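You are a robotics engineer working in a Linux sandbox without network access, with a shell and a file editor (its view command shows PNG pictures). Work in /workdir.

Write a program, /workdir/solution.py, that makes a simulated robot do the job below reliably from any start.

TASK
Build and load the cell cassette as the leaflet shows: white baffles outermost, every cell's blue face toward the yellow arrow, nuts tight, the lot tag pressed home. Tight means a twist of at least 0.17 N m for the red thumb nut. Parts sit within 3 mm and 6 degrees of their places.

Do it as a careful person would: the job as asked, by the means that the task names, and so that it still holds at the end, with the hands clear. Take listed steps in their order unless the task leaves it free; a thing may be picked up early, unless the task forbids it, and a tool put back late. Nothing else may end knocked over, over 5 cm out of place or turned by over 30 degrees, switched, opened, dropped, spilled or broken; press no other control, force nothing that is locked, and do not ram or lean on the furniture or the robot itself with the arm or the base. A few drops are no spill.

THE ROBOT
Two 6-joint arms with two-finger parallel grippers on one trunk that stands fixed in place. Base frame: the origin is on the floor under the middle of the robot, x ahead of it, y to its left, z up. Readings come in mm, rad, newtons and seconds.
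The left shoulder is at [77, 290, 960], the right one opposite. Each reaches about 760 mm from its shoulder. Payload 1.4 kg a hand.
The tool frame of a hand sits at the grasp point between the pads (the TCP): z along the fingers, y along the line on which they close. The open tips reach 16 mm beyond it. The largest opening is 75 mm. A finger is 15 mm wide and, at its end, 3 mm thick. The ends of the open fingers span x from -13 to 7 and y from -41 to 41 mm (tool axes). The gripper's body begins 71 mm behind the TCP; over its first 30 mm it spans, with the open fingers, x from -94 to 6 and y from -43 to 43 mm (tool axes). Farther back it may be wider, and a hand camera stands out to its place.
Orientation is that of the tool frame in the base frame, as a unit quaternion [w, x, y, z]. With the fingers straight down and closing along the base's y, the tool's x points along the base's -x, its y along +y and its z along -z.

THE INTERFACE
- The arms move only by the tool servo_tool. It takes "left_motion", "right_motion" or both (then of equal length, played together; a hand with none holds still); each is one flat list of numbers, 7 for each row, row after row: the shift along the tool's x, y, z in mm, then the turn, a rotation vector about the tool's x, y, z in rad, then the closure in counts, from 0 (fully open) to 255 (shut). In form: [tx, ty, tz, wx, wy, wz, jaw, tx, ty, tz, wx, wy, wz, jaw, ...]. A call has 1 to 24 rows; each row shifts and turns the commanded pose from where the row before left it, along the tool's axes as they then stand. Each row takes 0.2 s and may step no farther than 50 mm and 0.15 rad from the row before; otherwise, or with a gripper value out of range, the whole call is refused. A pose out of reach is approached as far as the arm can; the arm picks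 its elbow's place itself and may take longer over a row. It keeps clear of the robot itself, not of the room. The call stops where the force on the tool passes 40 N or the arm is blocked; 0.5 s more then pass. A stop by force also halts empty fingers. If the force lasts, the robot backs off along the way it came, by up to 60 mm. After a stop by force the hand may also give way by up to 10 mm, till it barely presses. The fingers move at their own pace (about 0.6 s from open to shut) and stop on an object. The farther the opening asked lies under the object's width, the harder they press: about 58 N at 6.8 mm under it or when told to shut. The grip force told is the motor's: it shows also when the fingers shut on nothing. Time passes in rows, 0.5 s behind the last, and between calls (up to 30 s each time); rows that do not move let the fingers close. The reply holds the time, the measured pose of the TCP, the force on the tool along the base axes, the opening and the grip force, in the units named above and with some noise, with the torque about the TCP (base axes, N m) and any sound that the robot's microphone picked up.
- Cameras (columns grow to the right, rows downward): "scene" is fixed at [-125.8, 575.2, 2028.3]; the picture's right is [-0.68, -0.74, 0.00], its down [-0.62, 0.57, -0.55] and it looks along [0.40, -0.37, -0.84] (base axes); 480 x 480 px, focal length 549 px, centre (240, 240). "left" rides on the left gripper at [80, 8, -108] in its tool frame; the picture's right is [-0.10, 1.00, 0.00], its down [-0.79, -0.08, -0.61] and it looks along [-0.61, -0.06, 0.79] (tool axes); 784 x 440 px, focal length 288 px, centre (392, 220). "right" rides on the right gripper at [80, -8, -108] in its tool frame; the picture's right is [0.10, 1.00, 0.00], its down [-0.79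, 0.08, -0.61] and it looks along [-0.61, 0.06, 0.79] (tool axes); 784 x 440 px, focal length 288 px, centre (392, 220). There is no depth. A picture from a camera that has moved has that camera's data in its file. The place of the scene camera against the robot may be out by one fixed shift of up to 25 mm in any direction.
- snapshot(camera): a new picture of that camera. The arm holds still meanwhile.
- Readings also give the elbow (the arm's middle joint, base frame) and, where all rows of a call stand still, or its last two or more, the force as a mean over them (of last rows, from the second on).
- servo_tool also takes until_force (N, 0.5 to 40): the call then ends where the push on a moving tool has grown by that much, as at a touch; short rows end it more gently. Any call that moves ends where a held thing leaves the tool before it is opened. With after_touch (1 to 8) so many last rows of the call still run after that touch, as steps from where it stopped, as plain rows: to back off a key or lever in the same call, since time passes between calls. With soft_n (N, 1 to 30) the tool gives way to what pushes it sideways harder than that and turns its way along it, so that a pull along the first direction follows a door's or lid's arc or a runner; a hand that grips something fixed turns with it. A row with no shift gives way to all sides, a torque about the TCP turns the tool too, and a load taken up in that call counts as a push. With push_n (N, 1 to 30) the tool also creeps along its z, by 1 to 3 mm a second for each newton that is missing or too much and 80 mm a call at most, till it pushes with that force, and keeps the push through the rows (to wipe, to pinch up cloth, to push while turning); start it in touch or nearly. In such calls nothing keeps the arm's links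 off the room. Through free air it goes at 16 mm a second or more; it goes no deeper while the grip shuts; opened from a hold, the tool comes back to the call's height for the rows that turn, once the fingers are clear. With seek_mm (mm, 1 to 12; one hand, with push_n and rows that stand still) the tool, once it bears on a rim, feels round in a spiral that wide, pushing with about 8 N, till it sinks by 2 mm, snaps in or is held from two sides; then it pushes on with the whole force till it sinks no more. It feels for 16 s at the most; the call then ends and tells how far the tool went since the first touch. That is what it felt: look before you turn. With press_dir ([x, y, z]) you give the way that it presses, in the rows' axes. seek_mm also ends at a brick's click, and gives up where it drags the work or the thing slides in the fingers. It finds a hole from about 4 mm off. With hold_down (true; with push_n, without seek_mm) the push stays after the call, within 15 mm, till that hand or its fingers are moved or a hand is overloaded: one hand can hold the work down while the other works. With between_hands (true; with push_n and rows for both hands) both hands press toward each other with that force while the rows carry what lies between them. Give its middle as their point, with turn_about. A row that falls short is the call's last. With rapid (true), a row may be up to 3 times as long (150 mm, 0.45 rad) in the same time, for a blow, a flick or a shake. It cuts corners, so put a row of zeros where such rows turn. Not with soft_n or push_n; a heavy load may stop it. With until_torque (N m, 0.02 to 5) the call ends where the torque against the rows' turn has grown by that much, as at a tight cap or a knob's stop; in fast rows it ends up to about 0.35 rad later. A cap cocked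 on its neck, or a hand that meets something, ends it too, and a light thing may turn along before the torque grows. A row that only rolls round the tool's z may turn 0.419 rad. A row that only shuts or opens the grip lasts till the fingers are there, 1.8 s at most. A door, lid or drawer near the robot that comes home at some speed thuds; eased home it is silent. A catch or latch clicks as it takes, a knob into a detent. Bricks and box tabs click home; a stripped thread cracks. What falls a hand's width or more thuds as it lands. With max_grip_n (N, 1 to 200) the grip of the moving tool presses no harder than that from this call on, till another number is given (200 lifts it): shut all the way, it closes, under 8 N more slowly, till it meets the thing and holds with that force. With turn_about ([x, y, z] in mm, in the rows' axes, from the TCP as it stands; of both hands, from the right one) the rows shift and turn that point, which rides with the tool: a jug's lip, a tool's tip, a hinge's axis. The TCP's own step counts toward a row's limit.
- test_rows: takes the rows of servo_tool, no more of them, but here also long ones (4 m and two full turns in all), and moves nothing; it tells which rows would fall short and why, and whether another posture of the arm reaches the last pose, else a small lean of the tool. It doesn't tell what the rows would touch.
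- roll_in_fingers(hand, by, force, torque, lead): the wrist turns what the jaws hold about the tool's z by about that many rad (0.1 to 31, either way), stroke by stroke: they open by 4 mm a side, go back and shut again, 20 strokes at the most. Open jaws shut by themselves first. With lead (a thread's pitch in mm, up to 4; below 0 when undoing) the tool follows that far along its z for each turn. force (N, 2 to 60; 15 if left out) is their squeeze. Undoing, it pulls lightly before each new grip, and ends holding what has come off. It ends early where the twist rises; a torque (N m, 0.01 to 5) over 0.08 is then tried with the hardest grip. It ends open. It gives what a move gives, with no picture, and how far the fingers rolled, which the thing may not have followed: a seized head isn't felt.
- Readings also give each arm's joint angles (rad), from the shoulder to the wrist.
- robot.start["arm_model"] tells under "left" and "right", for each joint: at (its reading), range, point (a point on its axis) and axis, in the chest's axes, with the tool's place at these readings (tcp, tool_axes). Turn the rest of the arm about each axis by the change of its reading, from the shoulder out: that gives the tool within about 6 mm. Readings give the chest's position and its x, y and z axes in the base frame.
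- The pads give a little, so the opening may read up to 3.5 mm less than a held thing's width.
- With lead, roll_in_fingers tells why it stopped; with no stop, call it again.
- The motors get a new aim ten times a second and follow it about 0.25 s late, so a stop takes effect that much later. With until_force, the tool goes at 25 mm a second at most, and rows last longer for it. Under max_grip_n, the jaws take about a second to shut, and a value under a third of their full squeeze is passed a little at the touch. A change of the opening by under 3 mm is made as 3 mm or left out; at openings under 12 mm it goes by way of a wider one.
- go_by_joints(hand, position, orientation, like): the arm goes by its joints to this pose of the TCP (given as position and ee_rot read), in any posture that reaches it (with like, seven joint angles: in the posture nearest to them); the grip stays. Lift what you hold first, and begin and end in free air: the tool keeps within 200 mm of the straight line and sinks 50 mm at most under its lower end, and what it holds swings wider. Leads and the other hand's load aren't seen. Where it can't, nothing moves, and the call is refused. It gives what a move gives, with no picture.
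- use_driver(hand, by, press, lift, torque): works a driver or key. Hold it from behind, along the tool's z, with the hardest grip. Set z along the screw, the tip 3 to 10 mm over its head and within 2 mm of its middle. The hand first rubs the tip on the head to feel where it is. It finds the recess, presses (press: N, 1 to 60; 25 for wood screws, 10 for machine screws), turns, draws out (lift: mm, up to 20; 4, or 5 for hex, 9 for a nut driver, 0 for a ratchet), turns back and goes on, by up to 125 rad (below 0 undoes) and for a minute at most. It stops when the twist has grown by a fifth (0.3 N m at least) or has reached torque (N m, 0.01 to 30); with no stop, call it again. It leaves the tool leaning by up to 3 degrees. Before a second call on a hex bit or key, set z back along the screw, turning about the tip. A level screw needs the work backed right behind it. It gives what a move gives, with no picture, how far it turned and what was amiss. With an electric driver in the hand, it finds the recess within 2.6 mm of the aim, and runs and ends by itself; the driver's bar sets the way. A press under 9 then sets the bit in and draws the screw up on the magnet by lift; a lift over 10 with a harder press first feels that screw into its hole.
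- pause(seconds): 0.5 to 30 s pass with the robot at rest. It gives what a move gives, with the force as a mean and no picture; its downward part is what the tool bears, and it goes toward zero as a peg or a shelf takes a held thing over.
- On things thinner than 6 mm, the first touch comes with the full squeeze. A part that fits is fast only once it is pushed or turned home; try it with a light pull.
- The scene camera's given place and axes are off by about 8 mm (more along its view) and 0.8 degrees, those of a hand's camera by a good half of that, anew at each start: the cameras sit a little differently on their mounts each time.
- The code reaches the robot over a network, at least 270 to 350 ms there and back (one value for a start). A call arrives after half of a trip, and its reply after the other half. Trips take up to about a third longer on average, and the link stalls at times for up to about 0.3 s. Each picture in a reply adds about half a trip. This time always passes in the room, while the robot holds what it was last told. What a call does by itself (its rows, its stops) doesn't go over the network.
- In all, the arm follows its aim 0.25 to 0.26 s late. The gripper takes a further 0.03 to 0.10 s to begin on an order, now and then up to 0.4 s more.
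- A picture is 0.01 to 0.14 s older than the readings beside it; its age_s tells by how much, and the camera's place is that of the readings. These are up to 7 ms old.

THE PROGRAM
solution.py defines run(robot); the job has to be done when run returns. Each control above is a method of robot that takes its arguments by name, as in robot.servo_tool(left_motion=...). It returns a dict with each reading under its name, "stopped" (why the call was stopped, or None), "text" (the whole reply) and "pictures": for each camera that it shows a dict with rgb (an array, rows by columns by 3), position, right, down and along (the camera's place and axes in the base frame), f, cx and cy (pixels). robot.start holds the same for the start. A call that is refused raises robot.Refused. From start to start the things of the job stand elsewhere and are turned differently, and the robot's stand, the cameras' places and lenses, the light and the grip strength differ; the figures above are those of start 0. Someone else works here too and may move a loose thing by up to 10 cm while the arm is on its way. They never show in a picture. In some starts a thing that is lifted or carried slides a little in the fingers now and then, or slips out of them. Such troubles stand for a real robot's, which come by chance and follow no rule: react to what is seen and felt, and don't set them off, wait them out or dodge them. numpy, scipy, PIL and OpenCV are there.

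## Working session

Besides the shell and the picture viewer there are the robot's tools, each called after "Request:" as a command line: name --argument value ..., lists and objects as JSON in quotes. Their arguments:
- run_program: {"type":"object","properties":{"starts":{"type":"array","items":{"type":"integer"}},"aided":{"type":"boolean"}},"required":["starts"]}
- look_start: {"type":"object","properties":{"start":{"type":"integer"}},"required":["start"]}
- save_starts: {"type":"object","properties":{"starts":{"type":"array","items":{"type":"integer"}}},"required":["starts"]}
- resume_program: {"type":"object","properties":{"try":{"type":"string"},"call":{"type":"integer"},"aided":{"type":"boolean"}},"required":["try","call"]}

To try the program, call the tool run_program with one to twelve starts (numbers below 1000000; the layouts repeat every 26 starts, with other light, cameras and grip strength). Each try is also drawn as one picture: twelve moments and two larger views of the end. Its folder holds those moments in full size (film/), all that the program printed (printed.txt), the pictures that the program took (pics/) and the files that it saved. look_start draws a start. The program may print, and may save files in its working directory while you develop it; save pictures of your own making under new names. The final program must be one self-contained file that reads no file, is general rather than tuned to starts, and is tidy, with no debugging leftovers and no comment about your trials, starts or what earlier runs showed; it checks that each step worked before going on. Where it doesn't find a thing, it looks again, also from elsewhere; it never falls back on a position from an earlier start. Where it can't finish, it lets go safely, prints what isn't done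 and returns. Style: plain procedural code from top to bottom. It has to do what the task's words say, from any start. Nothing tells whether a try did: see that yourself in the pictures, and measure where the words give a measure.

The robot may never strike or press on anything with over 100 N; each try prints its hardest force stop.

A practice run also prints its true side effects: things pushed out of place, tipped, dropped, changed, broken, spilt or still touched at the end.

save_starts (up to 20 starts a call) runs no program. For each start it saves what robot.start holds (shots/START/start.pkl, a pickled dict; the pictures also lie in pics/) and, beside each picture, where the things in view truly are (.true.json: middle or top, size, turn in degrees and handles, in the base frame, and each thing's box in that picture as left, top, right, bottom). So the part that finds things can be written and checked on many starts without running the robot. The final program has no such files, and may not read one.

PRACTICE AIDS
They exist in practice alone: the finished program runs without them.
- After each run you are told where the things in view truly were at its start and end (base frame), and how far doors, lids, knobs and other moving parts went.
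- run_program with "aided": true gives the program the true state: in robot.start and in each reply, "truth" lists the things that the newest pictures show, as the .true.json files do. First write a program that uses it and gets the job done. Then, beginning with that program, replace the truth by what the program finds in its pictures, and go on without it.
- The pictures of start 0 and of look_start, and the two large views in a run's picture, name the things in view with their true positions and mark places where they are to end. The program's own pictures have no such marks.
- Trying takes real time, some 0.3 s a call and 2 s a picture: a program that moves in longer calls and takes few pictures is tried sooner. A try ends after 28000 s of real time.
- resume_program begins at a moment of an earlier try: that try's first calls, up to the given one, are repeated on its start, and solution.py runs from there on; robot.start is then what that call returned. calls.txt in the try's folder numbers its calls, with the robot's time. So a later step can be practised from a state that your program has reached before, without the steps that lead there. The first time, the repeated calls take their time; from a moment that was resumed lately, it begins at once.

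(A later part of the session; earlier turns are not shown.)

```bash
cd /workdir && cat src/60_plan.py
```

```text
# ---------------------------------------------------------------- choosing grasps and places

TIP = np.array([(7.3, 0, 14.6), (-3.9, 0, 15), (-16.7, 0, 0.3)])
LEANS = (-30, -20, -10, 0, 10, 20, 30, 38, 45, 50)
TIPPING = (-42, -20, 0, 20, 48)
ABOVE = shift(z=22)
SMALL = ["comb 1", "comb 2", "bar", "nut 1", "nut 2", "tag"]
STEPS = [["tag"], ["end plate 1", "end plate 2"], ["comb 1", "comb 2"], PLATES[7:], PLATES[:7], ["bar"], ["nut 1", "nut 2"]]
CASSETTE = np.array([[(-124, -84, 0), (124, 84, 77)], [(-128, -13, 0), (128, 13, 101)]], float)
mounted, home, done, spoilt = {}, {}, set(), []


def grasp(x, y, floor, azimuth, lean):
    """The tool pose, in a thing's frame, whose pads are over (x, y) and reach down to the height floor."""
    tool = tool_at(0, 0, 0, azimuth * DEG, lean * DEG)
    return shift(*(x, y) - carry(tool, (0, 0, 8))[:2], floor - carry(tool, TIP)[:, 2].min()) @ tool


def grasps(spots, floor, azimuths, leans=LEANS):
    return [(grasp(x, y, floor, azimuth, lean), math.hypot(x, y) / 40 + (lean / 30) ** 2)
            for (x, y), azimuth, lean in itertools.product(spots, azimuths, leans)]


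def tag_grasps():
    """Grasps of the lying tag's head that leave its stem free; the steep ones let the hand stand it up."""
    found = []
    for azimuth, lean in itertools.product((0, 180), (-35, -33, -20, 0, 20, 35, 44, 47, 50)):
        tool = grasp(0, 0, 3, azimuth, lean)
        found.append((inverse(RESTS["tag"][0]) @ shift(-1.85 - carry(tool, TIP)[:, 0].min()) @ tool, (lean / 30) ** 2))
    return found


def handling(width, lift, choices, entry=0.0, depth=0.0, tips=((0, 0, 0),), slack=(1.1, 1.1)):
    """How a kind of thing is handled.

    It is so wide in the grip and comes free after that lift. At the height entry over its seat its
    tips meet their openings, which they may miss by the slack along its x and y; it sinks freely
    to the height depth.
    """
    poses, costs = map(np.array, zip(*choices))
    return {"width": width, "jaws": min(width + 14, 75), "lift": lift, "grasps": poses, "costs": costs, "entry": entry,
            "depth": depth, "tips": np.array(tips, float), "slack": np.array(slack), "sink": 0.0, "squeeze": 200}


def makeshift(name, side, width, choices, **special):
    """A way to take a part that lies on this of its sides, with grasps that are given over the table."""
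    rest = RESTS[name][side]
    return dict(handling(width, 22, [(inverse(rest) @ pose, cost) for pose, cost in choices]), rest=rest, **special)


ALONG_PLATE, AT_STUDS = [(0, y) for y in range(-45, 46, 15)], [(-STUD, 0, 0), (STUD, 0, 0)]
ALONG_COMB, ROUND_MIDDLE = [(x, 0) for x in range(-77, 78, 22)], [(x, 0) for x in (-4, 0, 4)]
PLATE_HANDLING = handling(3, 28, grasps(ALONG_PLATE, 49, (90, -90)), 58, 0, [(0, -64, 0), (0, 64, 0)], (2.0, 1.1))
HANDLING = {
    "cell": PLATE_HANDLING,
    "baffle": PLATE_HANDLING,
    "end plate": handling(12, 22, grasps(ALONG_PLATE, 47, (90, -90)), 91),
    "comb": handling(18, 22, grasps(ALONG_COMB, 3, (0, 180)), 22, 0, AT_STUDS, (1.2, 1.6)),
    "bar": handling(22, 22, grasps([(x, 0) for x in range(-80, 81, 20)], 2.5, (0, 180)), 25, 0, AT_STUDS),
    "nut": handling(25, 22, grasps([(0, 0)], 3, range(0, 360, 15)), 15, 5.8),
    "tag": handling(16.6, 22, tag_grasps(), 10, 7.5, [(0, 0, -10)], (0.8, 0.8)),
}
MAKESHIFT = {
    "tag": [makeshift("tag", 0, 24, grasps([(0, 0)], 2.6, (90, -90))),
            makeshift("tag", 1, 16.6, grasps(ROUND_MIDDLE, 2.6, (0, 180), TIPPING))],
    "nut": [makeshift("nut", side, 25, grasps(ROUND_MIDDLE, floor, (0, 180), TIPPING))
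            for side, floor in ((1, 5), (2, 5), (3, 2.6))],
    "comb": [makeshift("comb", side, width, grasps(ALONG_COMB, 3, (0, 180))) for side, width in ((1, 14), (2, 14), (3, 18))],
    "bar": [makeshift("bar", 1, 10, grasps(ALONG_COMB, 7, (0, 180)))],
    "end plate": [makeshift("end plate", side, 66, grasps(ALONG_PLATE, 2.5, (90, -90))) for side in (1, 2)],
    **{name: [makeshift(name, side, 64, grasps(ALONG_PLATE, 2.5, (90, -90)), sink=4.0, squeeze=25) for side in (1, 2)]
       for name in ("cell", "baffle")},
}
TAG_PRESS = handling(16.6, 0, [(pose, abs(math.acos(-pose[2, 2]) - 0.2) * 8)
                               for pose, _ in grasps([(0, 0)], 5, range(0, 360, 15), (0, 11, 20, 28, 36))])


def seats(name):
    """The places on the base that are still open to a part, each with the turns that it may take there."""
    ends = {"tag": [shift(*TAG_HOLE, 16)], "bar": [shift(z=76)],
            "end plate": [shift(k * STUD, 0, 10) for k in (-1, 1)],
            "nut": [shift(k * STUD, 0, 86) for k in (-1, 1)],
            "comb": [turn(Z, a) @ shift(0, -66.5, 54) for a in (0, math.pi)],
            "baffle": [shift(k * PITCH, 0, 10) for k in (-4, 4)],
            "cell": [shift(k * PITCH, 0, 10) for k in range(-3, 4)]}[kind(name)]
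    turns = {"tag": 24, "nut": 12, "comb": 1, "cell": 1}.get(kind(name), 2)
    taken = [mounted[other][:3, 3] for other in done if kind(other) == kind(name)]
    return np.array([[pose @ turn(Z, 2 * math.pi * k / turns) for k in range(turns)] for pose in ends
                     if all(norm(pose[:3, 3] - at) > 10 for at in taken)])


def ease(hand, tools, rise=0.0):
    """The leeway of the joints at many tool poses, and this far above them."""
    return np.min([leeway(joints_for(hand, shift(z=z) @ tools)) for z in {0, rise}], 0)


def first_in_reach(hand, tools):
    return next((tool for tool in tools if ease(hand, tool) > 0), tools[-1])


def raised(tool, z=22.0):
    """A tool pose that is this much higher in the plane of the pads."""
    up = UP - tool[:3, 1] * tool[2, 1]
    return shift(*z * up / max(norm(up), 0.1)) @ tool


def stand_off(hand, tool):
    """The pose from which a hand comes to a grasp: above it, and as far back as the arm allows."""
    return first_in_reach(hand, [raised(tool) @ shift(z=-back) for back in (30, 20, 10, 0)])


def strain(spare):
    return 0.25 / (0.04 + np.clip(spare, 0, 0.4))


def room_for(hand, *ignored):
    """The obstacles that stay when the other hand has made way."""
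    return obstacles(hand, family(OTHER[hand]) + list(ignored))


def has_room(hand, tool, width, room):
    """Whether the hand keeps clear of everything on its way down to this pose."""
    fingers = hand_points(hand, width, [hand + part for part in (" finger a", " finger b", " heel a", " heel b")])
    others = hand_points(hand, width, [hand + " carriage", hand + " body", hand + " camera"])
    return all(gap(carry(pose, fingers), room) > 1.8 and gap(carry(pose, others), room) > 7
               for pose in (tool, raised(tool, 11), raised(tool) @ shift(z=-30)))


def lift(name, how):
    """How far a thing must rise to come free."""
    on_base = parent[name] == "base" or name in fallen and apart(*(footprint(n, world(n)) for n in (name, "base"))) < 0
    return max(how["lift"], on_base * (how["entry"] + 6))


def open_grasps(name, how, built=False):
    """For each hand and each grasp of a thing where it is: the joints' leeway, or -1 if it is not open.

    With built, the hand must also keep clear of the finished cassette.
    """
    tools = world(name) @ how["grasps"]
    spare = {hand: np.full(len(tools), -1.0) for hand in HANDS}
    if parent[name] in HANDS:
        spare[parent[name]][:] = 1
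        return spare
    for hand in HANDS:
        room = room_for(hand) + [obstacle(world("base"), CASSETTE)] * built
        for k, s in enumerate(ease(hand, tools, lift(name, how))):
            if s > 0.02 and has_room(hand, tools[k], how["jaws"], room):
                spare[hand][k] = s
    return spare


def as_held(name, how):
    """A way of handling a thing, narrowed to the present grasp if it is in a hand."""
    if parent[name] not in HANDS:
        return how
    return dict(how, grasps=inverse(local[name])[None], costs=np.zeros(1), jaws=min(opening[parent[name]] + 14, 75))


def held_as_usual(name):
    """Whether a part is held in a way that it can be mounted with."""
    return np.trace(local[name][:3, :3] @ HANDLING[kind(name)]["grasps"][:, :3, :3], axis1=1, axis2=2).max() > 2.75


def side_of(name):
    """The number of the resting pose that a part is nearest to."""
    return int(np.argmax([world(name)[2, :3] @ rest[2, :3] for rest in RESTS[kind(name)]]))


def ways_to_take(name):
    return [HANDLING[kind(name)]] + [how for how in MAKESHIFT[kind(name)] if world(name)[2, :3] @ how["rest"][2, :3] > 0.64]


def graspable(name, built=False):
    return any((spare > 0).any() for how in ways_to_take(name) for spare in open_grasps(name, how, built).values())


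@contextlib.contextmanager
def supposing(name, pose, gone=()):
    """For planning: lets a thing lie at this pose on the table for a while, and others be out of the way."""
    before = dict(parent), dict(local)
    parent[name], local[name] = None, pose
    local.update({other: shift(5000) for other in gone})
    try:
        yield
    finally:
        parent.update(before[0])
        local.update(before[1])


def plan(name, how, start, goals, rise, along=None):
    """The best way to take a thing, by the grasps open at the start, to one of many poses from that far above.

    Another thing may move along with it. Tool poses at which something went wrong come last. Returns
    the cost, the hand, the grasp and the goal's index, or None.
    """
    options = []
    for hand in HANDS:
        usable = np.flatnonzero(start[hand] > 0.02)
        spare = np.minimum(start[hand][usable], ease(hand, goals[:, None] @ how["grasps"][usable], rise))
        cost = how["costs"][usable] + strain(spare)
        options += [(cost[i, j], hand, usable[j], i) for i, j in np.argwhere(spare > 0.02)]
    rooms = {hand: room_for(hand, *family(along or name)) for hand in HANDS}
    best = None
    for cost, hand, j, i in sorted(options)[:400]:
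        hold = how["grasps"][j]
        if best and cost > best[0]:
            break
        cost += 2 * sum(stride(pose @ hold, tool) < 45 for tool in spoilt for pose in (world(name), goals[i]))
        if (not best or cost < best[0]) and has_room(hand, goals[i] @ hold, how["jaws"], rooms[hand]):
            best = cost, hand, hold, i
    return best


def plan_mounting(name, start, places):
    how = as_held(name, HANDLING[kind(name)])
    return plan(name, how, start, world("base") @ shift(z=how["depth"]) @ places, how["entry"] + 6 - how["depth"])


def stroke_holds(hand, nut, lean):
    """Grasps all round a nut in clockwise order, five degrees apart, centred on the way from the shoulder."""
    facing = np.arctan2(nut[..., 1, 3] - 300 * SIDE[hand], nut[..., 0, 3] - 60) - np.arctan2(nut[..., 1, 0], nut[..., 0, 0])
    return level_poses(0, 0, facing[..., None] + np.arange(100, -101, -5) * DEG, 0) @ grasp(0, 0, 4.5, 0, lean)


def best_stroke(nut):
    """The hand and its grasps, in clockwise order, that turn a nut at this pose the farthest."""
    best = -np.inf, None, None
    for hand, lean in itertools.product(HANDS, (0, 10, 20, 30, 38)):
        holds, room = stroke_holds(hand, nut, lean), room_for(hand, "nut 1", "nut 2")
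        free = np.array([spare > 0.06 and has_room(hand, nut @ hold, HANDLING["nut"]["jaws"], room)
                         for spare, hold in zip(ease(hand, nut @ holds, 15), holds)])
        for run in np.split(np.arange(len(free)), np.flatnonzero(~free)):
            run = run[free[run]]
            run = run[max(0, len(run) - 29) // 2:][:29]
            if len(run) > 12 and len(run) - lean / 2 > best[0]:
                best = len(run) - lean / 2, hand, holds[run]
    return best[1:]


def viewpoints(point, distance):
    """Hands and free tool poses that point at a spot from about this far, the handiest first."""
    options = []
    for hand, azimuth, lean, extra in itertools.product(HANDS, range(-60, 61, 30), (0, 15, 30, 45), (0, 50, 100)):
        tool = tool_at(*point, azimuth * DEG, lean * DEG) @ shift(z=-distance - extra)
        spare = ease(hand, tool)
        if spare > 0.03:
            options.append((lean / 30 + extra / 25 + abs(azimuth) / 200 + 0.05 / spare, hand, tool))
    for _, hand, tool in sorted(options, key=lambda option: option[0]):
        if gap(carry(tool, hand_points(hand, opening[hand], family(hand))), room_for(hand)) > 20:
            yield hand, tool


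def middle(name):
    return carry(world(name), (shape[name]["low"] + shape[name]["high"]) / 2)


def side_view(hand, name):
    """A free pose, best the present one, from which a hand's camera sees what the other hand works on from the side."""
    options = [world(hand)]
    for bearing, distance, z, aside, lean in itertools.product(
            (50, 70, 90, 110, 135), (110, 160, 220, 290), (120, 165, 210), (140, 180, 220), (10, 30, 50)):
        a = SIDE[hand] * bearing * DEG
        options.append(tool_at(*middle(name)[:2] + distance * np.array([math.cos(a), math.sin(a)]), TABLE + z,
                               a + aside * DEG, lean * DEG))
    options = np.array(options)
    eyes = options @ local[hand + " eye"]
    sight = middle(name) - eyes[:, :3, 3]
    cost = norm(sight) / (0.3 + abs(sight @ world(OTHER[hand])[:3, 1]) / norm(sight))
    cost[0] *= 0.65
    room, before, points = obstacles(hand), joints[hand], hand_points(hand, opening[hand], family(hand))
    for k in np.argsort(cost):
        q = joints_for(hand, options[k])
        if norm(sight[k]) < 430 and leeway(q) > 0.05 and elbow_room(hand, q) > 190 and not needs_room(hand, q) \
                and gap(carry(options[k], points), room) > 20:
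            set_joints(hand, q)
            edges = exposed(name, eyes[k, :3, 3], set(shape) - set(family(hand)))["at"]
            rays = carry(inverse(eyes[k]) @ world(name), edges[unhidden(name, edges, eyes[k, :3, 3], family(hand))])
            set_joints(hand, before)
            if (abs(rays[:, :2]) < rays[:, 2:] * (1.15, 0.65)).all(1).sum() > max(12, 0.8 * len(edges)):
                return options[k]
    return None


def level_poses(x, y, yaw, z=TABLE):
    """Many poses that stand level."""
    x, y, yaw = np.broadcast_arrays(x, y, yaw)
    poses = np.zeros(x.shape + (4, 4)) + shift(z=z)
    poses[..., 0, 3], poses[..., 1, 3] = x, y
    poses[..., 0, 0] = poses[..., 1, 1] = np.cos(yaw)
    poses[..., 1, 0], poses[..., 0, 1] = np.sin(yaw), -np.sin(yaw)
    return poses


def apart(a, b):
    """The gap between rectangles given by their corners; below zero where they overlap."""
    a, b = np.broadcast_arrays(a, b)
    axes = np.concatenate([np.diff(a[..., :3, :], axis=-2), np.diff(b[..., :3, :], axis=-2)], -2)
    axes = np.swapaxes(axes / norm(axes)[..., None], -1, -2)
    a, b = a @ axes, b @ axes
    return np.maximum(a.min(-2) - b.max(-2), b.min(-2) - a.max(-2)).max(-1)


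def lying_about(but):
    return [name for name in shape if parent[name] is None and name != but]


def on_safe_table(patches, margin=0.0):
    low, high = state["table"]
    return ((patches > low - margin) & (patches < high + margin)).all((-1, -2))


def free_spots(name, avoid, side):
    """Poses in which a part could lie on this side, clear of all others and of these patches, with that gap."""
    low, high = state["table"]
    poses = level_poses(*rng.uniform((*low, -math.pi), (min(high[0], 600), high[1], math.pi), (30000, 3)).T)
    poses = poses @ RESTS[kind(name)][side]
    poses = poses[on_safe_table(footprint(name, poses))]
    patches, clear = footprint(name, poses), np.full(len(poses), 50.0)
    for patch in [footprint(other, world(other)) for other in lying_about(name)] + list(avoid):
        clear = np.minimum(clear, apart(patches, patch))
    keep = np.flatnonzero(clear > 16)[:900]
    return poses[keep], clear[keep]


def final_grasps(name):
    """For each hand and each usual grasp of a part: the joints' leeway at the handiest seat, or -1 if none is open."""
    usual = HANDLING[kind(name)]
    goals = world("base") @ shift(z=usual["depth"]) @ seats(name).reshape(-1, 1, 4, 4) @ usual["grasps"]
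    end = {hand: ease(hand, goals, usual["entry"] + 6 - usual["depth"]) for hand in HANDS}
    for hand in HANDS:
        room = room_for(hand, name)
        end[hand] = np.array([next((spare[i] for i in np.argsort(-spare) if spare[i] > 0.02
                                    and has_room(hand, tools[i], usual["jaws"], room)), -1)
                              for spare, tools in zip(end[hand].T, goals.swapaxes(0, 1))])
    return end


def plan_stopover(name, how, avoid=(), onward=True, side=0):
    """A way to a spot on the table, clear of these patches, from which a part can be taken anew to its seat.

    It is put down on that side. Without onward, it need only be graspable there. Returns the hand,
    the grasp and the spot, or None.
    """
    usual, start = HANDLING[kind(name)], open_grasps(name, how)
    spots, clear = free_spots(name, avoid, side)
    cost = 20 / clear
    for leg, grip_by, missing in ((start, how, np.inf), (final_grasps(name), usual, np.inf if onward else 12)):
        spare = np.array([np.minimum(leg[hand], ease(hand, spots[:, None] @ grip_by["grasps"], 22)) for hand in HANDS])
        cost = cost + np.where(spare > 0.03, grip_by["costs"] + strain(spare), missing).min((0, 2))
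    for k in np.argsort(cost)[:min(30, np.isfinite(cost).sum())]:
        way = plan(name, how, start, spots[[k]], 22)
        if way:
            with supposing(name, spots[k]):
                again = open_grasps(name, usual, name != "tag")
                if plan_mounting(name, again, seats(name).reshape(-1, 4, 4)) if onward \
                        else side or max(map(max, again.values())) > 0:
                    return way[1], way[2], spots[k]
    return None


def plan_handover(name, how, onward):
    """A way to take a long part and to hold it out so that the other hand can take it with a usual grasp.

    With onward, that grasp must reach a seat. Returns the first hand, its grasp, the part's pose in
    the air and the second hand's grasp, or None.
    """
    usual, start, end, options = HANDLING[kind(name)], open_grasps(name, how), final_grasps(name), []
    low, high = shape[name]["low"], shape[name]["high"]
    poses = np.array([shift(x, y, TABLE + z) @ turn(Z, yaw) @ turn((high - low).argmax(), roll) @ shift(*-(low + high) / 2)
                      for x, y, z, yaw, roll in rng.uniform((300, -120, 150, -math.pi, -1), (500, 120, 230, math.pi, 1), (900, 5))])
    for giver, taker in OTHER.items():
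        spare = np.minimum(start[giver], ease(giver, poses[:, None] @ how["grasps"] @ shift(z=-20)))
        level_enough = abs((poses[:, None] @ how["grasps"])[..., 2, 1]) < 0.85
        giving = np.where((spare > 0.02) & level_enough, how["costs"] + strain(spare), np.inf)
        spare = ease(taker, poses[:, None] @ usual["grasps"] @ shift(z=-20))
        taking = np.where(spare > 0.1, usual["costs"] + strain(spare), np.inf) \
            + np.where(end[taker] > 0.02, strain(end[taker]), np.inf if onward else 10)
        for i, j, k in zip(range(len(poses)), np.argsort(giving)[:, :6], np.argsort(taking)[:, :12]):
            options += [(giving[i, a] + taking[i, b], giver, i, a, b) for a, b in itertools.product(j, k)
                        if np.isfinite(giving[i, a] + taking[i, b])
                        and norm((how["grasps"][a] - usual["grasps"][b])[:2, 3]) > 50]
    for _, giver, i, a, b in sorted(options)[:300]:
        before, giving, taking = joints[giver], poses[i] @ how["grasps"][a], poses[i] @ usual["grasps"][b]
        set_joints(giver, joints_for(giver, giving))
        clear = has_room(OTHER[giver], taking, usual["jaws"] + 10, obstacles(OTHER[giver], [name])) \
            and elbow_room(OTHER[giver], joints_for(OTHER[giver], taking)) > 30
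        set_joints(giver, before)
        if clear and gap(carry(giving, hand_points(giver, how["jaws"], family(giver))), room_for(giver, name)) > 24:
            return giver, how["grasps"][a], poses[i], usual["grasps"][b]
    return None


def plan_press():
    return plan("tag", TAG_PRESS, open_grasps("tag", TAG_PRESS), world("tag")[None], 0)


def choose(names):
    """The part to mount next, with its hand, grasp and seat, so that the others keep good ways too."""
    places, ways = seats(names[0]), []
    for name in names:
        start = open_grasps(name, as_held(name, HANDLING[kind(name)]))
        ways.append([plan_mounting(name, start, turns) for turns in places])
    cost = np.array([[way[0] if way else 1000 for way in row] for row in ways])
    i, j = min(zip(*linear_sum_assignment(cost)), key=lambda pair: cost[pair])
    return ways[i][j] and (names[i], *ways[i][j][1:3], places[j][ways[i][j][3]])
```

```bash
cd /workdir && cat src/70_skills.py
```

```text
# ---------------------------------------------------------------- taking and placing

def root(name):
    return lineage(name)[-1]


def look(robot, hand, *parts, again=False):
    """Takes a picture and brings all that shows in it up to date, these parts with special care.

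    Things may have shifted a little, unless this is another look at the same moment. A thing that
    is not where it was is sought nearby. Returns for each thing whether it was seen.
    """
    view = state["view"] = make_view(*picture(robot, hand))
    for name in () if again else lying_about(None):
        loosen_on_table(name, 0.6, 0.3)
        for part in with_contents(name)[1:]:
            loosen(part, spread((0.1, 0.1, 0), 0.05))
    seen = take_in(view)
    for name in lying_about(None):
        if name in astray or (seen[name] is False and (name in map(root, parts) or in_plain_view(view, name))):
            seen[name] = find(view, name, np.inf if name in astray else 130)
            note("SOUGHT", name, seen[name])
        if seen[name]:
            astray.discard(name)
    seen.update({name: confirm(view, name) for name in {*held.values(), *parts} - set(seen)})
    trace(view, "look")
    return seen


def look_from_side(robot, hand, name):
    """Lets the other hand look at what this one works on, since a camera hardly sees shifts along its line of sight."""
    pose = side_view(OTHER[hand], name)
    note("NO SIDE VIEW") if pose is None else 0
    if pose is not None:
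        with contextlib.suppress(LookupError):
            if stride(world(OTHER[hand]), pose) > 1:
                travel(robot, OTHER[hand], pose)
            seen = look(robot, OTHER[hand], name, again=True)[name]
            note("side view", name, seen, norm(middle(name) - world(OTHER[hand] + " eye")[:3, 3]))


def in_plain_view(view, name):
    eye = world(view["hand"] + " eye")[:3, 3]
    whole = len(exposed(name, eye, [name])["at"])
    return len(visible(view, name)["at"]) > 0.6 * whole and norm(eye - world(name)[:3, 3]) < 330


def examine(robot, name):
    """Takes a close look at a thing on the table and works out afresh which way it points."""
    astray.add(name)
    inspect(robot, name)


def inspect(robot, name, distance=60, tries=3, needed=1):
    """Looks at a thing from up to so many different sides until it has been seen so often. Returns whether it was."""
    used = []
    for hand, tool in viewpoints(middle(name), distance + shape[name]["high"][2] / 2):
        if all(stride(tool, other) > 200 for other in used):
            used.append(tool)
            travel(robot, hand, tool)
            needed -= bool(look(robot, hand, name)[name])
            if not needed or len(used) == tries:
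                break
    return not needed


def grounded(name):
    """The pose of a part moved straight down or up until it touches the table."""
    return shift(z=TABLE - carry(world(name), shape[name]["skin"])[:, 2].min()) @ world(name)


def lose(name):
    """Notes that a part has fallen, to somewhere about under its last place."""
    put(name, None, grounded(name))
    astray.add(name)
    fallen.add(name)
    mounted.pop(name, None)


def expect(name, pose, seen):
    """Raises LookupError unless a thing, if it showed in the last look, is about at this pose."""
    if seen[name] is False and parent[name] not in HANDS:
        astray.add(name if seen[root(name)] and name not in done else root(name))
    if seen[name] is False or stride(pose, world(name)) > 45:
        raise LookupError(name + " is not where it was")


def offset(name, pose):
    """The twist from a pose to where a thing is, in the pose's axes."""
    return untwist(inverse(pose) @ world(name))


def back_off(robot, hand):
    tool = world(hand)
    follow(robot, hand, straight(hand, tool, raised(tool)) + straight(hand, raised(tool), stand_off(hand, tool)), 14)


def grip(robot, hand, name, hold, how):
    """Shuts the hand on a thing. Raises LookupError if it has moved or the opening comes out wrong."""
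    planned = world(name)

    def aim_anew():
        expect(name, planned, look(robot, hand, name))
        return world(name) @ hold

    closure[hand] = counts(how["jaws"])
    spoilt.append(planned @ hold)
    travel(robot, hand, stand_off(hand, planned @ hold))
    tool = aim_anew()
    slide(robot, hand, first_in_reach(hand, [raised(tool, z) for z in (30, 22)]), 14)
    arrive(robot, hand, raised(tool), 2.0, 2)
    tool = aim_anew()
    for _ in range(3):
        slide(robot, hand, raised(tool, -how["sink"]), 7)
        note("at grasp", name, offset(hand, tool) * (1, 1, 1, 57, 57, 57), state["reply"][hand + "_ft_force"])
        if norm(offset(hand, raised(tool, -how["sink"] * 0.8))[:3]) < 3:
            break
        learn_droop(hand, 0.6)
    if norm(offset(hand, tool)[:3]) < 7:
        set_jaws(robot, hand, 0, max_grip_n=how["squeeze"])
        note("shut", opening[hand])
    if is_empty(hand) or not -2.5 < opening[hand] - how["width"] < 2:
        set_jaws(robot, hand, how["jaws"])
        back_off(robot, hand)
        raise LookupError("no grip on " + name)
    spoilt.pop()


def take(robot, hand, name, hold, how):
    """Grips a part and lets it ride on the hand from then on."""
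    grip(robot, hand, name, hold, how)
    slip = untwist(inverse(world(hand)) @ world(name) @ hold) * (1, 0, 1, 0, 1, 0)
    if parent[name] in CONTENTS:
        home[name] = parent[name], local[name]
    put(name, hand, twist(slip) @ inverse(hold), IN_GRIP, world(hand))
    held[hand] = name


def pick(robot, hand, name, hold, how):
    rise = lift(name, how)
    take(robot, hand, name, hold, how)
    slide(robot, hand, raised(world(hand), rise), 7)
    check_hold(robot, hand)
    note("in hand", untwist(local[name] @ hold) * (1, 1, 1, 57, 57, 57))


def pass_on(robot, giver):
    """Gives what a hand holds to the other, if that helps to mount it. Returns whether there was a way."""
    name = held[giver]
    usual, taker = HANDLING[kind(name)], OTHER[giver]
    way = kind(name) not in ROUND and plan_handover(name, as_held(name, usual), held_as_usual(name))
    note("HANDOVER", name, giver, way and (way[2][:3], way[3][:3, 3]))
    if way:
        travel(robot, giver, way[2] @ way[1])
        take(robot, taker, name, way[3], usual)
        del held[giver]
        set_jaws(robot, giver, opening[giver] + 15)
        back_off(robot, giver)
        park(robot, giver)
        check_hold(robot, taker)
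        note("in hand", untwist(local[name] @ way[3]) * (1, 1, 1, 57, 57, 57))
    return bool(way)


def is_empty(hand):
    return opening[hand] < 1.2


def check_hold(robot, hand, *goals):
    """Looks at what a hand holds. Raises LookupError if it is lost, or if where it should go has moved."""
    if is_empty(hand):
        raise LookupError(held[hand] + " has slipped out")
    before = [world(name) for name in goals]
    seen = look(robot, hand, *goals)
    note("POOR HOLD", held[hand]) if not seen[held[hand]] else 0
    for name, pose in zip(goals, before):
        expect(name, pose, seen)


def release(robot, hand, holder, pose):
    """Opens the hand on a thing that should now have this pose in that holder. Returns whether it is seen."""
    name = held.pop(hand)
    bear(robot, hand)
    set_jaws(robot, hand, opening[hand] + 15)
    put(name, holder, pose, spread(1.0, 0.7) * (holder is not None))
    if holder is None:
        loosen_on_table(name, 4, 4)
    back_off(robot, hand)
    if look(robot, hand, name)[name] or inspect(robot, name):
        return True
    lose(name)
    return False


def set_down(robot, hand, spot):
    name = held[hand]
    travel(robot, hand, ABOVE @ spot @ inverse(local[name]))
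    check_hold(robot, hand)
    arrive(robot, hand, shift(z=10) @ spot @ inverse(local[name]), 1.5, 2)
    slide(robot, hand, shift(z=-3) @ spot @ inverse(local[name]), 4)
    rest(robot, hand)
    release(robot, hand, None, spot)


def misses(name, seat):
    """How far each tip of a thing is from its place in a seat on the base, in the seat's axes."""
    tips = HANDLING[kind(name)]["tips"]
    return carry(inverse(world("base") @ seat) @ world(name), tips) - tips


def height(name, seat):
    return misses(name, seat)[:, 2].max()


def is_down(name, seat):
    z = misses(name, seat)[:, 2] - HANDLING[kind(name)]["depth"]
    return z.mean() < 2.5 and z.max() < 5


def over(name, seat, z):
    """The tool pose that holds a thing this high over its seat."""
    return world("base") @ shift(z=z) @ seat @ inverse(local[name])


def line_up(robot, hand, name, seat):
    """Brings the held thing just over its seat. Returns whether it is seen to be near enough."""
    how = HANDLING[kind(name)]
    for allowed in (1.1, 1.4, 2.5):
        arrive(robot, hand, over(name, seat, how["entry"] + 3.5), how["slack"].min(), 3)
        check_hold(robot, hand)
        note("hover", name, misses(name, seat).ravel())
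        if norm(misses(name, seat)[:, :2] / how["slack"]).max() < allowed:
            return True
    return False


def jiggle(robot, hand, name, seat, size):
    """Sways a thing that has caught round its seat, under a light push."""
    t, level = np.linspace(0, 2 * math.pi, 60), height(name, seat) - 3.5
    sway = np.c_[np.sin(2 * t), np.sin(3 * t), np.sin(5 * t) / 200] * size
    poses = [over(name, seat @ shift(x, y) @ turn(Z, yaw), level) for x, y, yaw in sway]
    follow(robot, hand, joints_in_reach(hand, poses), 5)
    note("jiggled", name, misses(name, seat).ravel())


def lower(robot, hand, name, seat):
    """Lets the held thing down into its seat step by step, jiggling it where it catches. Returns whether it is down."""
    how, sizes = HANDLING[kind(name)], [5.0, 3.5, 2.5]
    while True:
        goal = max(height(name, seat) - 11, how["depth"] - 4)
        slide(robot, hand, over(name, seat, goal), 5)
        if goal < how["depth"] or height(name, seat) > goal + 5:
            rest(robot, hand)
            check_hold(robot, hand)
            note("down", name, misses(name, seat).ravel(), state["reply"][hand + "_ft_force"])
            if is_down(name, seat):
                return True
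            if height(name, seat) > goal + 4:
                if not sizes:
                    return False
                if len(sizes) < 3:
                    look_from_side(robot, hand, name)
                jiggle(robot, hand, name, seat, sizes.pop())


def push(robot, hand, forces):
    """Pushes straight down, harder and harder, until something snaps or the arm can do no more. Returns the former."""
    heard.clear()
    with contextlib.suppress(LookupError):
        for force in forces:
            bear(robot, hand, (0, 0, -force))
            note("push", force, state["reply"][hand + "_ft_force"], heard)
            if "snap" in " ".join(heard):
                break
    bear(robot, hand, (0, 0, -3))
    state["snapped"] = "snap" in " ".join(heard)
    return state["snapped"]


def resists_pull(robot, hand):
    bear(robot, hand)
    before = world(hand)
    slide(robot, hand, shift(z=8) @ before, 4)
    rest(robot, hand)
    note("pull", (world(hand) - before)[:3, 3], state["reply"][hand + "_ft_force"])
    return (world(hand) - before)[2, 3] < 2.5


def push_in(robot, hand, name, seat):
    """Dips the held tag into its hole and pushes it home, or at least far enough for it to stand."""
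    slide(robot, hand, over(name, seat, HANDLING["tag"]["depth"] - 1), 3)
    rest(robot, hand)
    check_hold(robot, hand)
    note("dipped", misses(name, seat).ravel(), state["reply"][hand + "_ft_force"])
    if norm(misses(name, seat)[0, :2]) > 1.8 and height(name, seat) > 8.8:
        return False
    for forces in ((7, 15), (15, 21, 26)):
        if push(robot, hand, forces):
            return True
        loosen(name, IN_GRIP, world(hand))
        loosen(hand, spread(1.5, 0.3))
        check_hold(robot, hand)
        look_from_side(robot, hand, name)
        note("pushed", forces, misses(name, seat).ravel())
        if height(name, seat) < 5.5 or norm(misses(name, seat)[0, :2]) > 2.5:
            break
    return height(name, seat) < 7 and norm(misses(name, seat)[0, :2]) < 6 or resists_pull(robot, hand)


def insert(robot, hand, name, seat):
    """Puts the held part into its seat. Returns whether it went in; if not, it is still held."""
    def clear():
        return first_in_reach(hand, [over(name, seat, HANDLING[kind(name)]["entry"] + z) for z in (14, 10, 6)])

    travel(robot, hand, clear())
    for _ in range(8 if name == "tag" else 4):
        loosen(name, 0.6 * IN_GRIP, world(hand))
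        check_hold(robot, hand, "base")
        look_from_side(robot, hand, name)
        if line_up(robot, hand, name, seat) and (push_in if name == "tag" else lower)(robot, hand, name, seat):
            return True
        slide(robot, hand, shift(z=(clear() - world(hand))[2, 3]) @ world(hand))
    spoilt.append(over(name, seat, HANDLING[kind(name)]["depth"]))
    return False


def stray_yellow():
    """How many yellow pixels round the tag's hole in the last picture the standing tag does not explain."""
    view = state["view"]
    yellow = (view["maps"][8 + COLOURS.index("yellow")] == 0) & ~taken_pixels(view, set(shape) - {"tag"})
    spots = carry(inverse(world("base")), table_points(view, np.argwhere(yellow)[:, ::-1], TABLE + 16))
    note("stray", (norm(spots[:, :2] - TAG_HOLE) < 35).sum())
    return (norm(spots[:, :2] - TAG_HOLE) < 35).sum()


def in_seat(name, seat):
    miss, upright = misses(name, seat), (inverse(seat) @ local[name])[2, 2] > math.cos(5 * DEG)
    note("IN SEAT", name, miss.ravel(), upright)
    highest = HANDLING[kind(name)]["depth"] + 2.5
    return upright and abs(miss[:, :2]).max() < 2.3 and -5 < height(name, seat) < highest \
        and (name != "tag" or stray_yellow() < 20)


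def press_home(robot):
    """Takes the standing tag from above and presses it down until it snaps or is seen to be home."""
    for force in (30, 34, 36):
        way = None if state["snapped"] else plan_press()
        if way is None:
            break
        hand = way[1]
        grip(robot, hand, "tag", way[2], TAG_PRESS)
        push(robot, hand, force * np.array([0.4, 0.65, 0.85, 1, 1]))
        bear(robot, hand)
        set_jaws(robot, hand, TAG_PRESS["jaws"])
        put("tag", "base", shift(z=1) @ mounted["tag"], spread((0.25, 0.25, 3), 0.5))
        back_off(robot, hand)
        seen = look(robot, hand, "tag")["tag"] or inspect(robot, "tag")
        look_from_side(robot, hand, "tag")
        note("PRESSED", seen, state["snapped"], misses("tag", mounted["tag"]))
        if seen and force > 30 and height("tag", mounted["tag"]) < 0.9 and in_seat("tag", mounted["tag"]):
            return True
    return state["snapped"]


def twisting(hand):
    return state["reply"][hand + "_moment"][2]


def wrench(robot, hand):
    """Twists the firmly gripped nut on in small steps while it resists. Returns whether it has come tight.

    The joints' friction adds about 0.04 N m to the moment that is read.
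    """
    before, moments, peak = world(hand), [], 0.0
    for lead in range(600, 1100, 25):
        bear(robot, hand, torque=(0, 0, -lead))
        moments.append(twisting(hand))
        note("wrench", lead, heading(before @ inverse(world(hand))) / DEG, moments[-1], opening[hand])
        if len(moments) > 2:
            peak = max(peak, np.mean(moments[-3:]))
            if not max(0.1, peak - 0.06) < np.mean(moments[-3:]) < 0.29 or heading(before @ inverse(world(hand))) > 0.8:
                break
    bear(robot, hand)
    return peak > 0.25


def run_down(robot, hand, tools):
    """Turns the lightly gripped nut along these tool poses. Returns whether it began to resist."""
    for piece in np.array_split(tools, 3):
        with contextlib.suppress(LookupError):
            follow(robot, hand, joints_for(hand, piece), 40)
        note("stroke", opening[hand], offset(hand, piece[-1])[:3], twisting(hand))
        if twisting(hand) > 0.1 or state["reply"]["stopped"]:
            return True
    return False


def tighten(robot, name, hand, holds):
    """Runs a nut down in strokes with a grip so light that it slips at the end, then twists it tight."""
    seat, jaws, firm = mounted[name], HANDLING["nut"]["jaws"], False

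    def tools():
        return world("base") @ shift(z=height(name, seat)) @ seat @ holds

    park(robot, OTHER[hand])
    closure[hand] = counts(jaws)
    travel(robot, hand, ABOVE @ tools()[0])
    expect(name, world(name), look(robot, hand, name))
    slide(robot, hand, tools()[0], 7)
    for _ in range(1200 // len(holds)):
        put(name, "base", shift(z=height(name, seat)) @ seat, spread((0.15, 0.15, 0.5), 0.2))
        if look(robot, hand, name)["base"] is False or stride(world(hand), tools()[0]) > 25:
            break
        if norm(offset(hand, tools()[0])[:3]) > 1.5:
            arrive(robot, hand, tools()[0], 1.5, 2)
        note("NUT", name, height(name, seat), firm)
        set_jaws(robot, hand, 0, max_grip_n=200 if firm else 9)
        gripped = 22 < opening[hand] < 26.5
        tight = gripped and firm and wrench(robot, hand)
        firm = gripped and not firm and (run_down(robot, hand, tools()) or height(name, seat) < 0.6) and height(name, seat) < 3
        set_jaws(robot, hand, jaws)
        if tight or not gripped:
            back_off(robot, hand)
            return tight
        stop = np.argmin([stride(tool, world(hand)) for tool in tools()])
        follow(robot, hand, joints_for(hand, tools()[stop::-1]), 40)
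        learn_droop(hand, 0.5)
    back_off(robot, hand)
    return False
```

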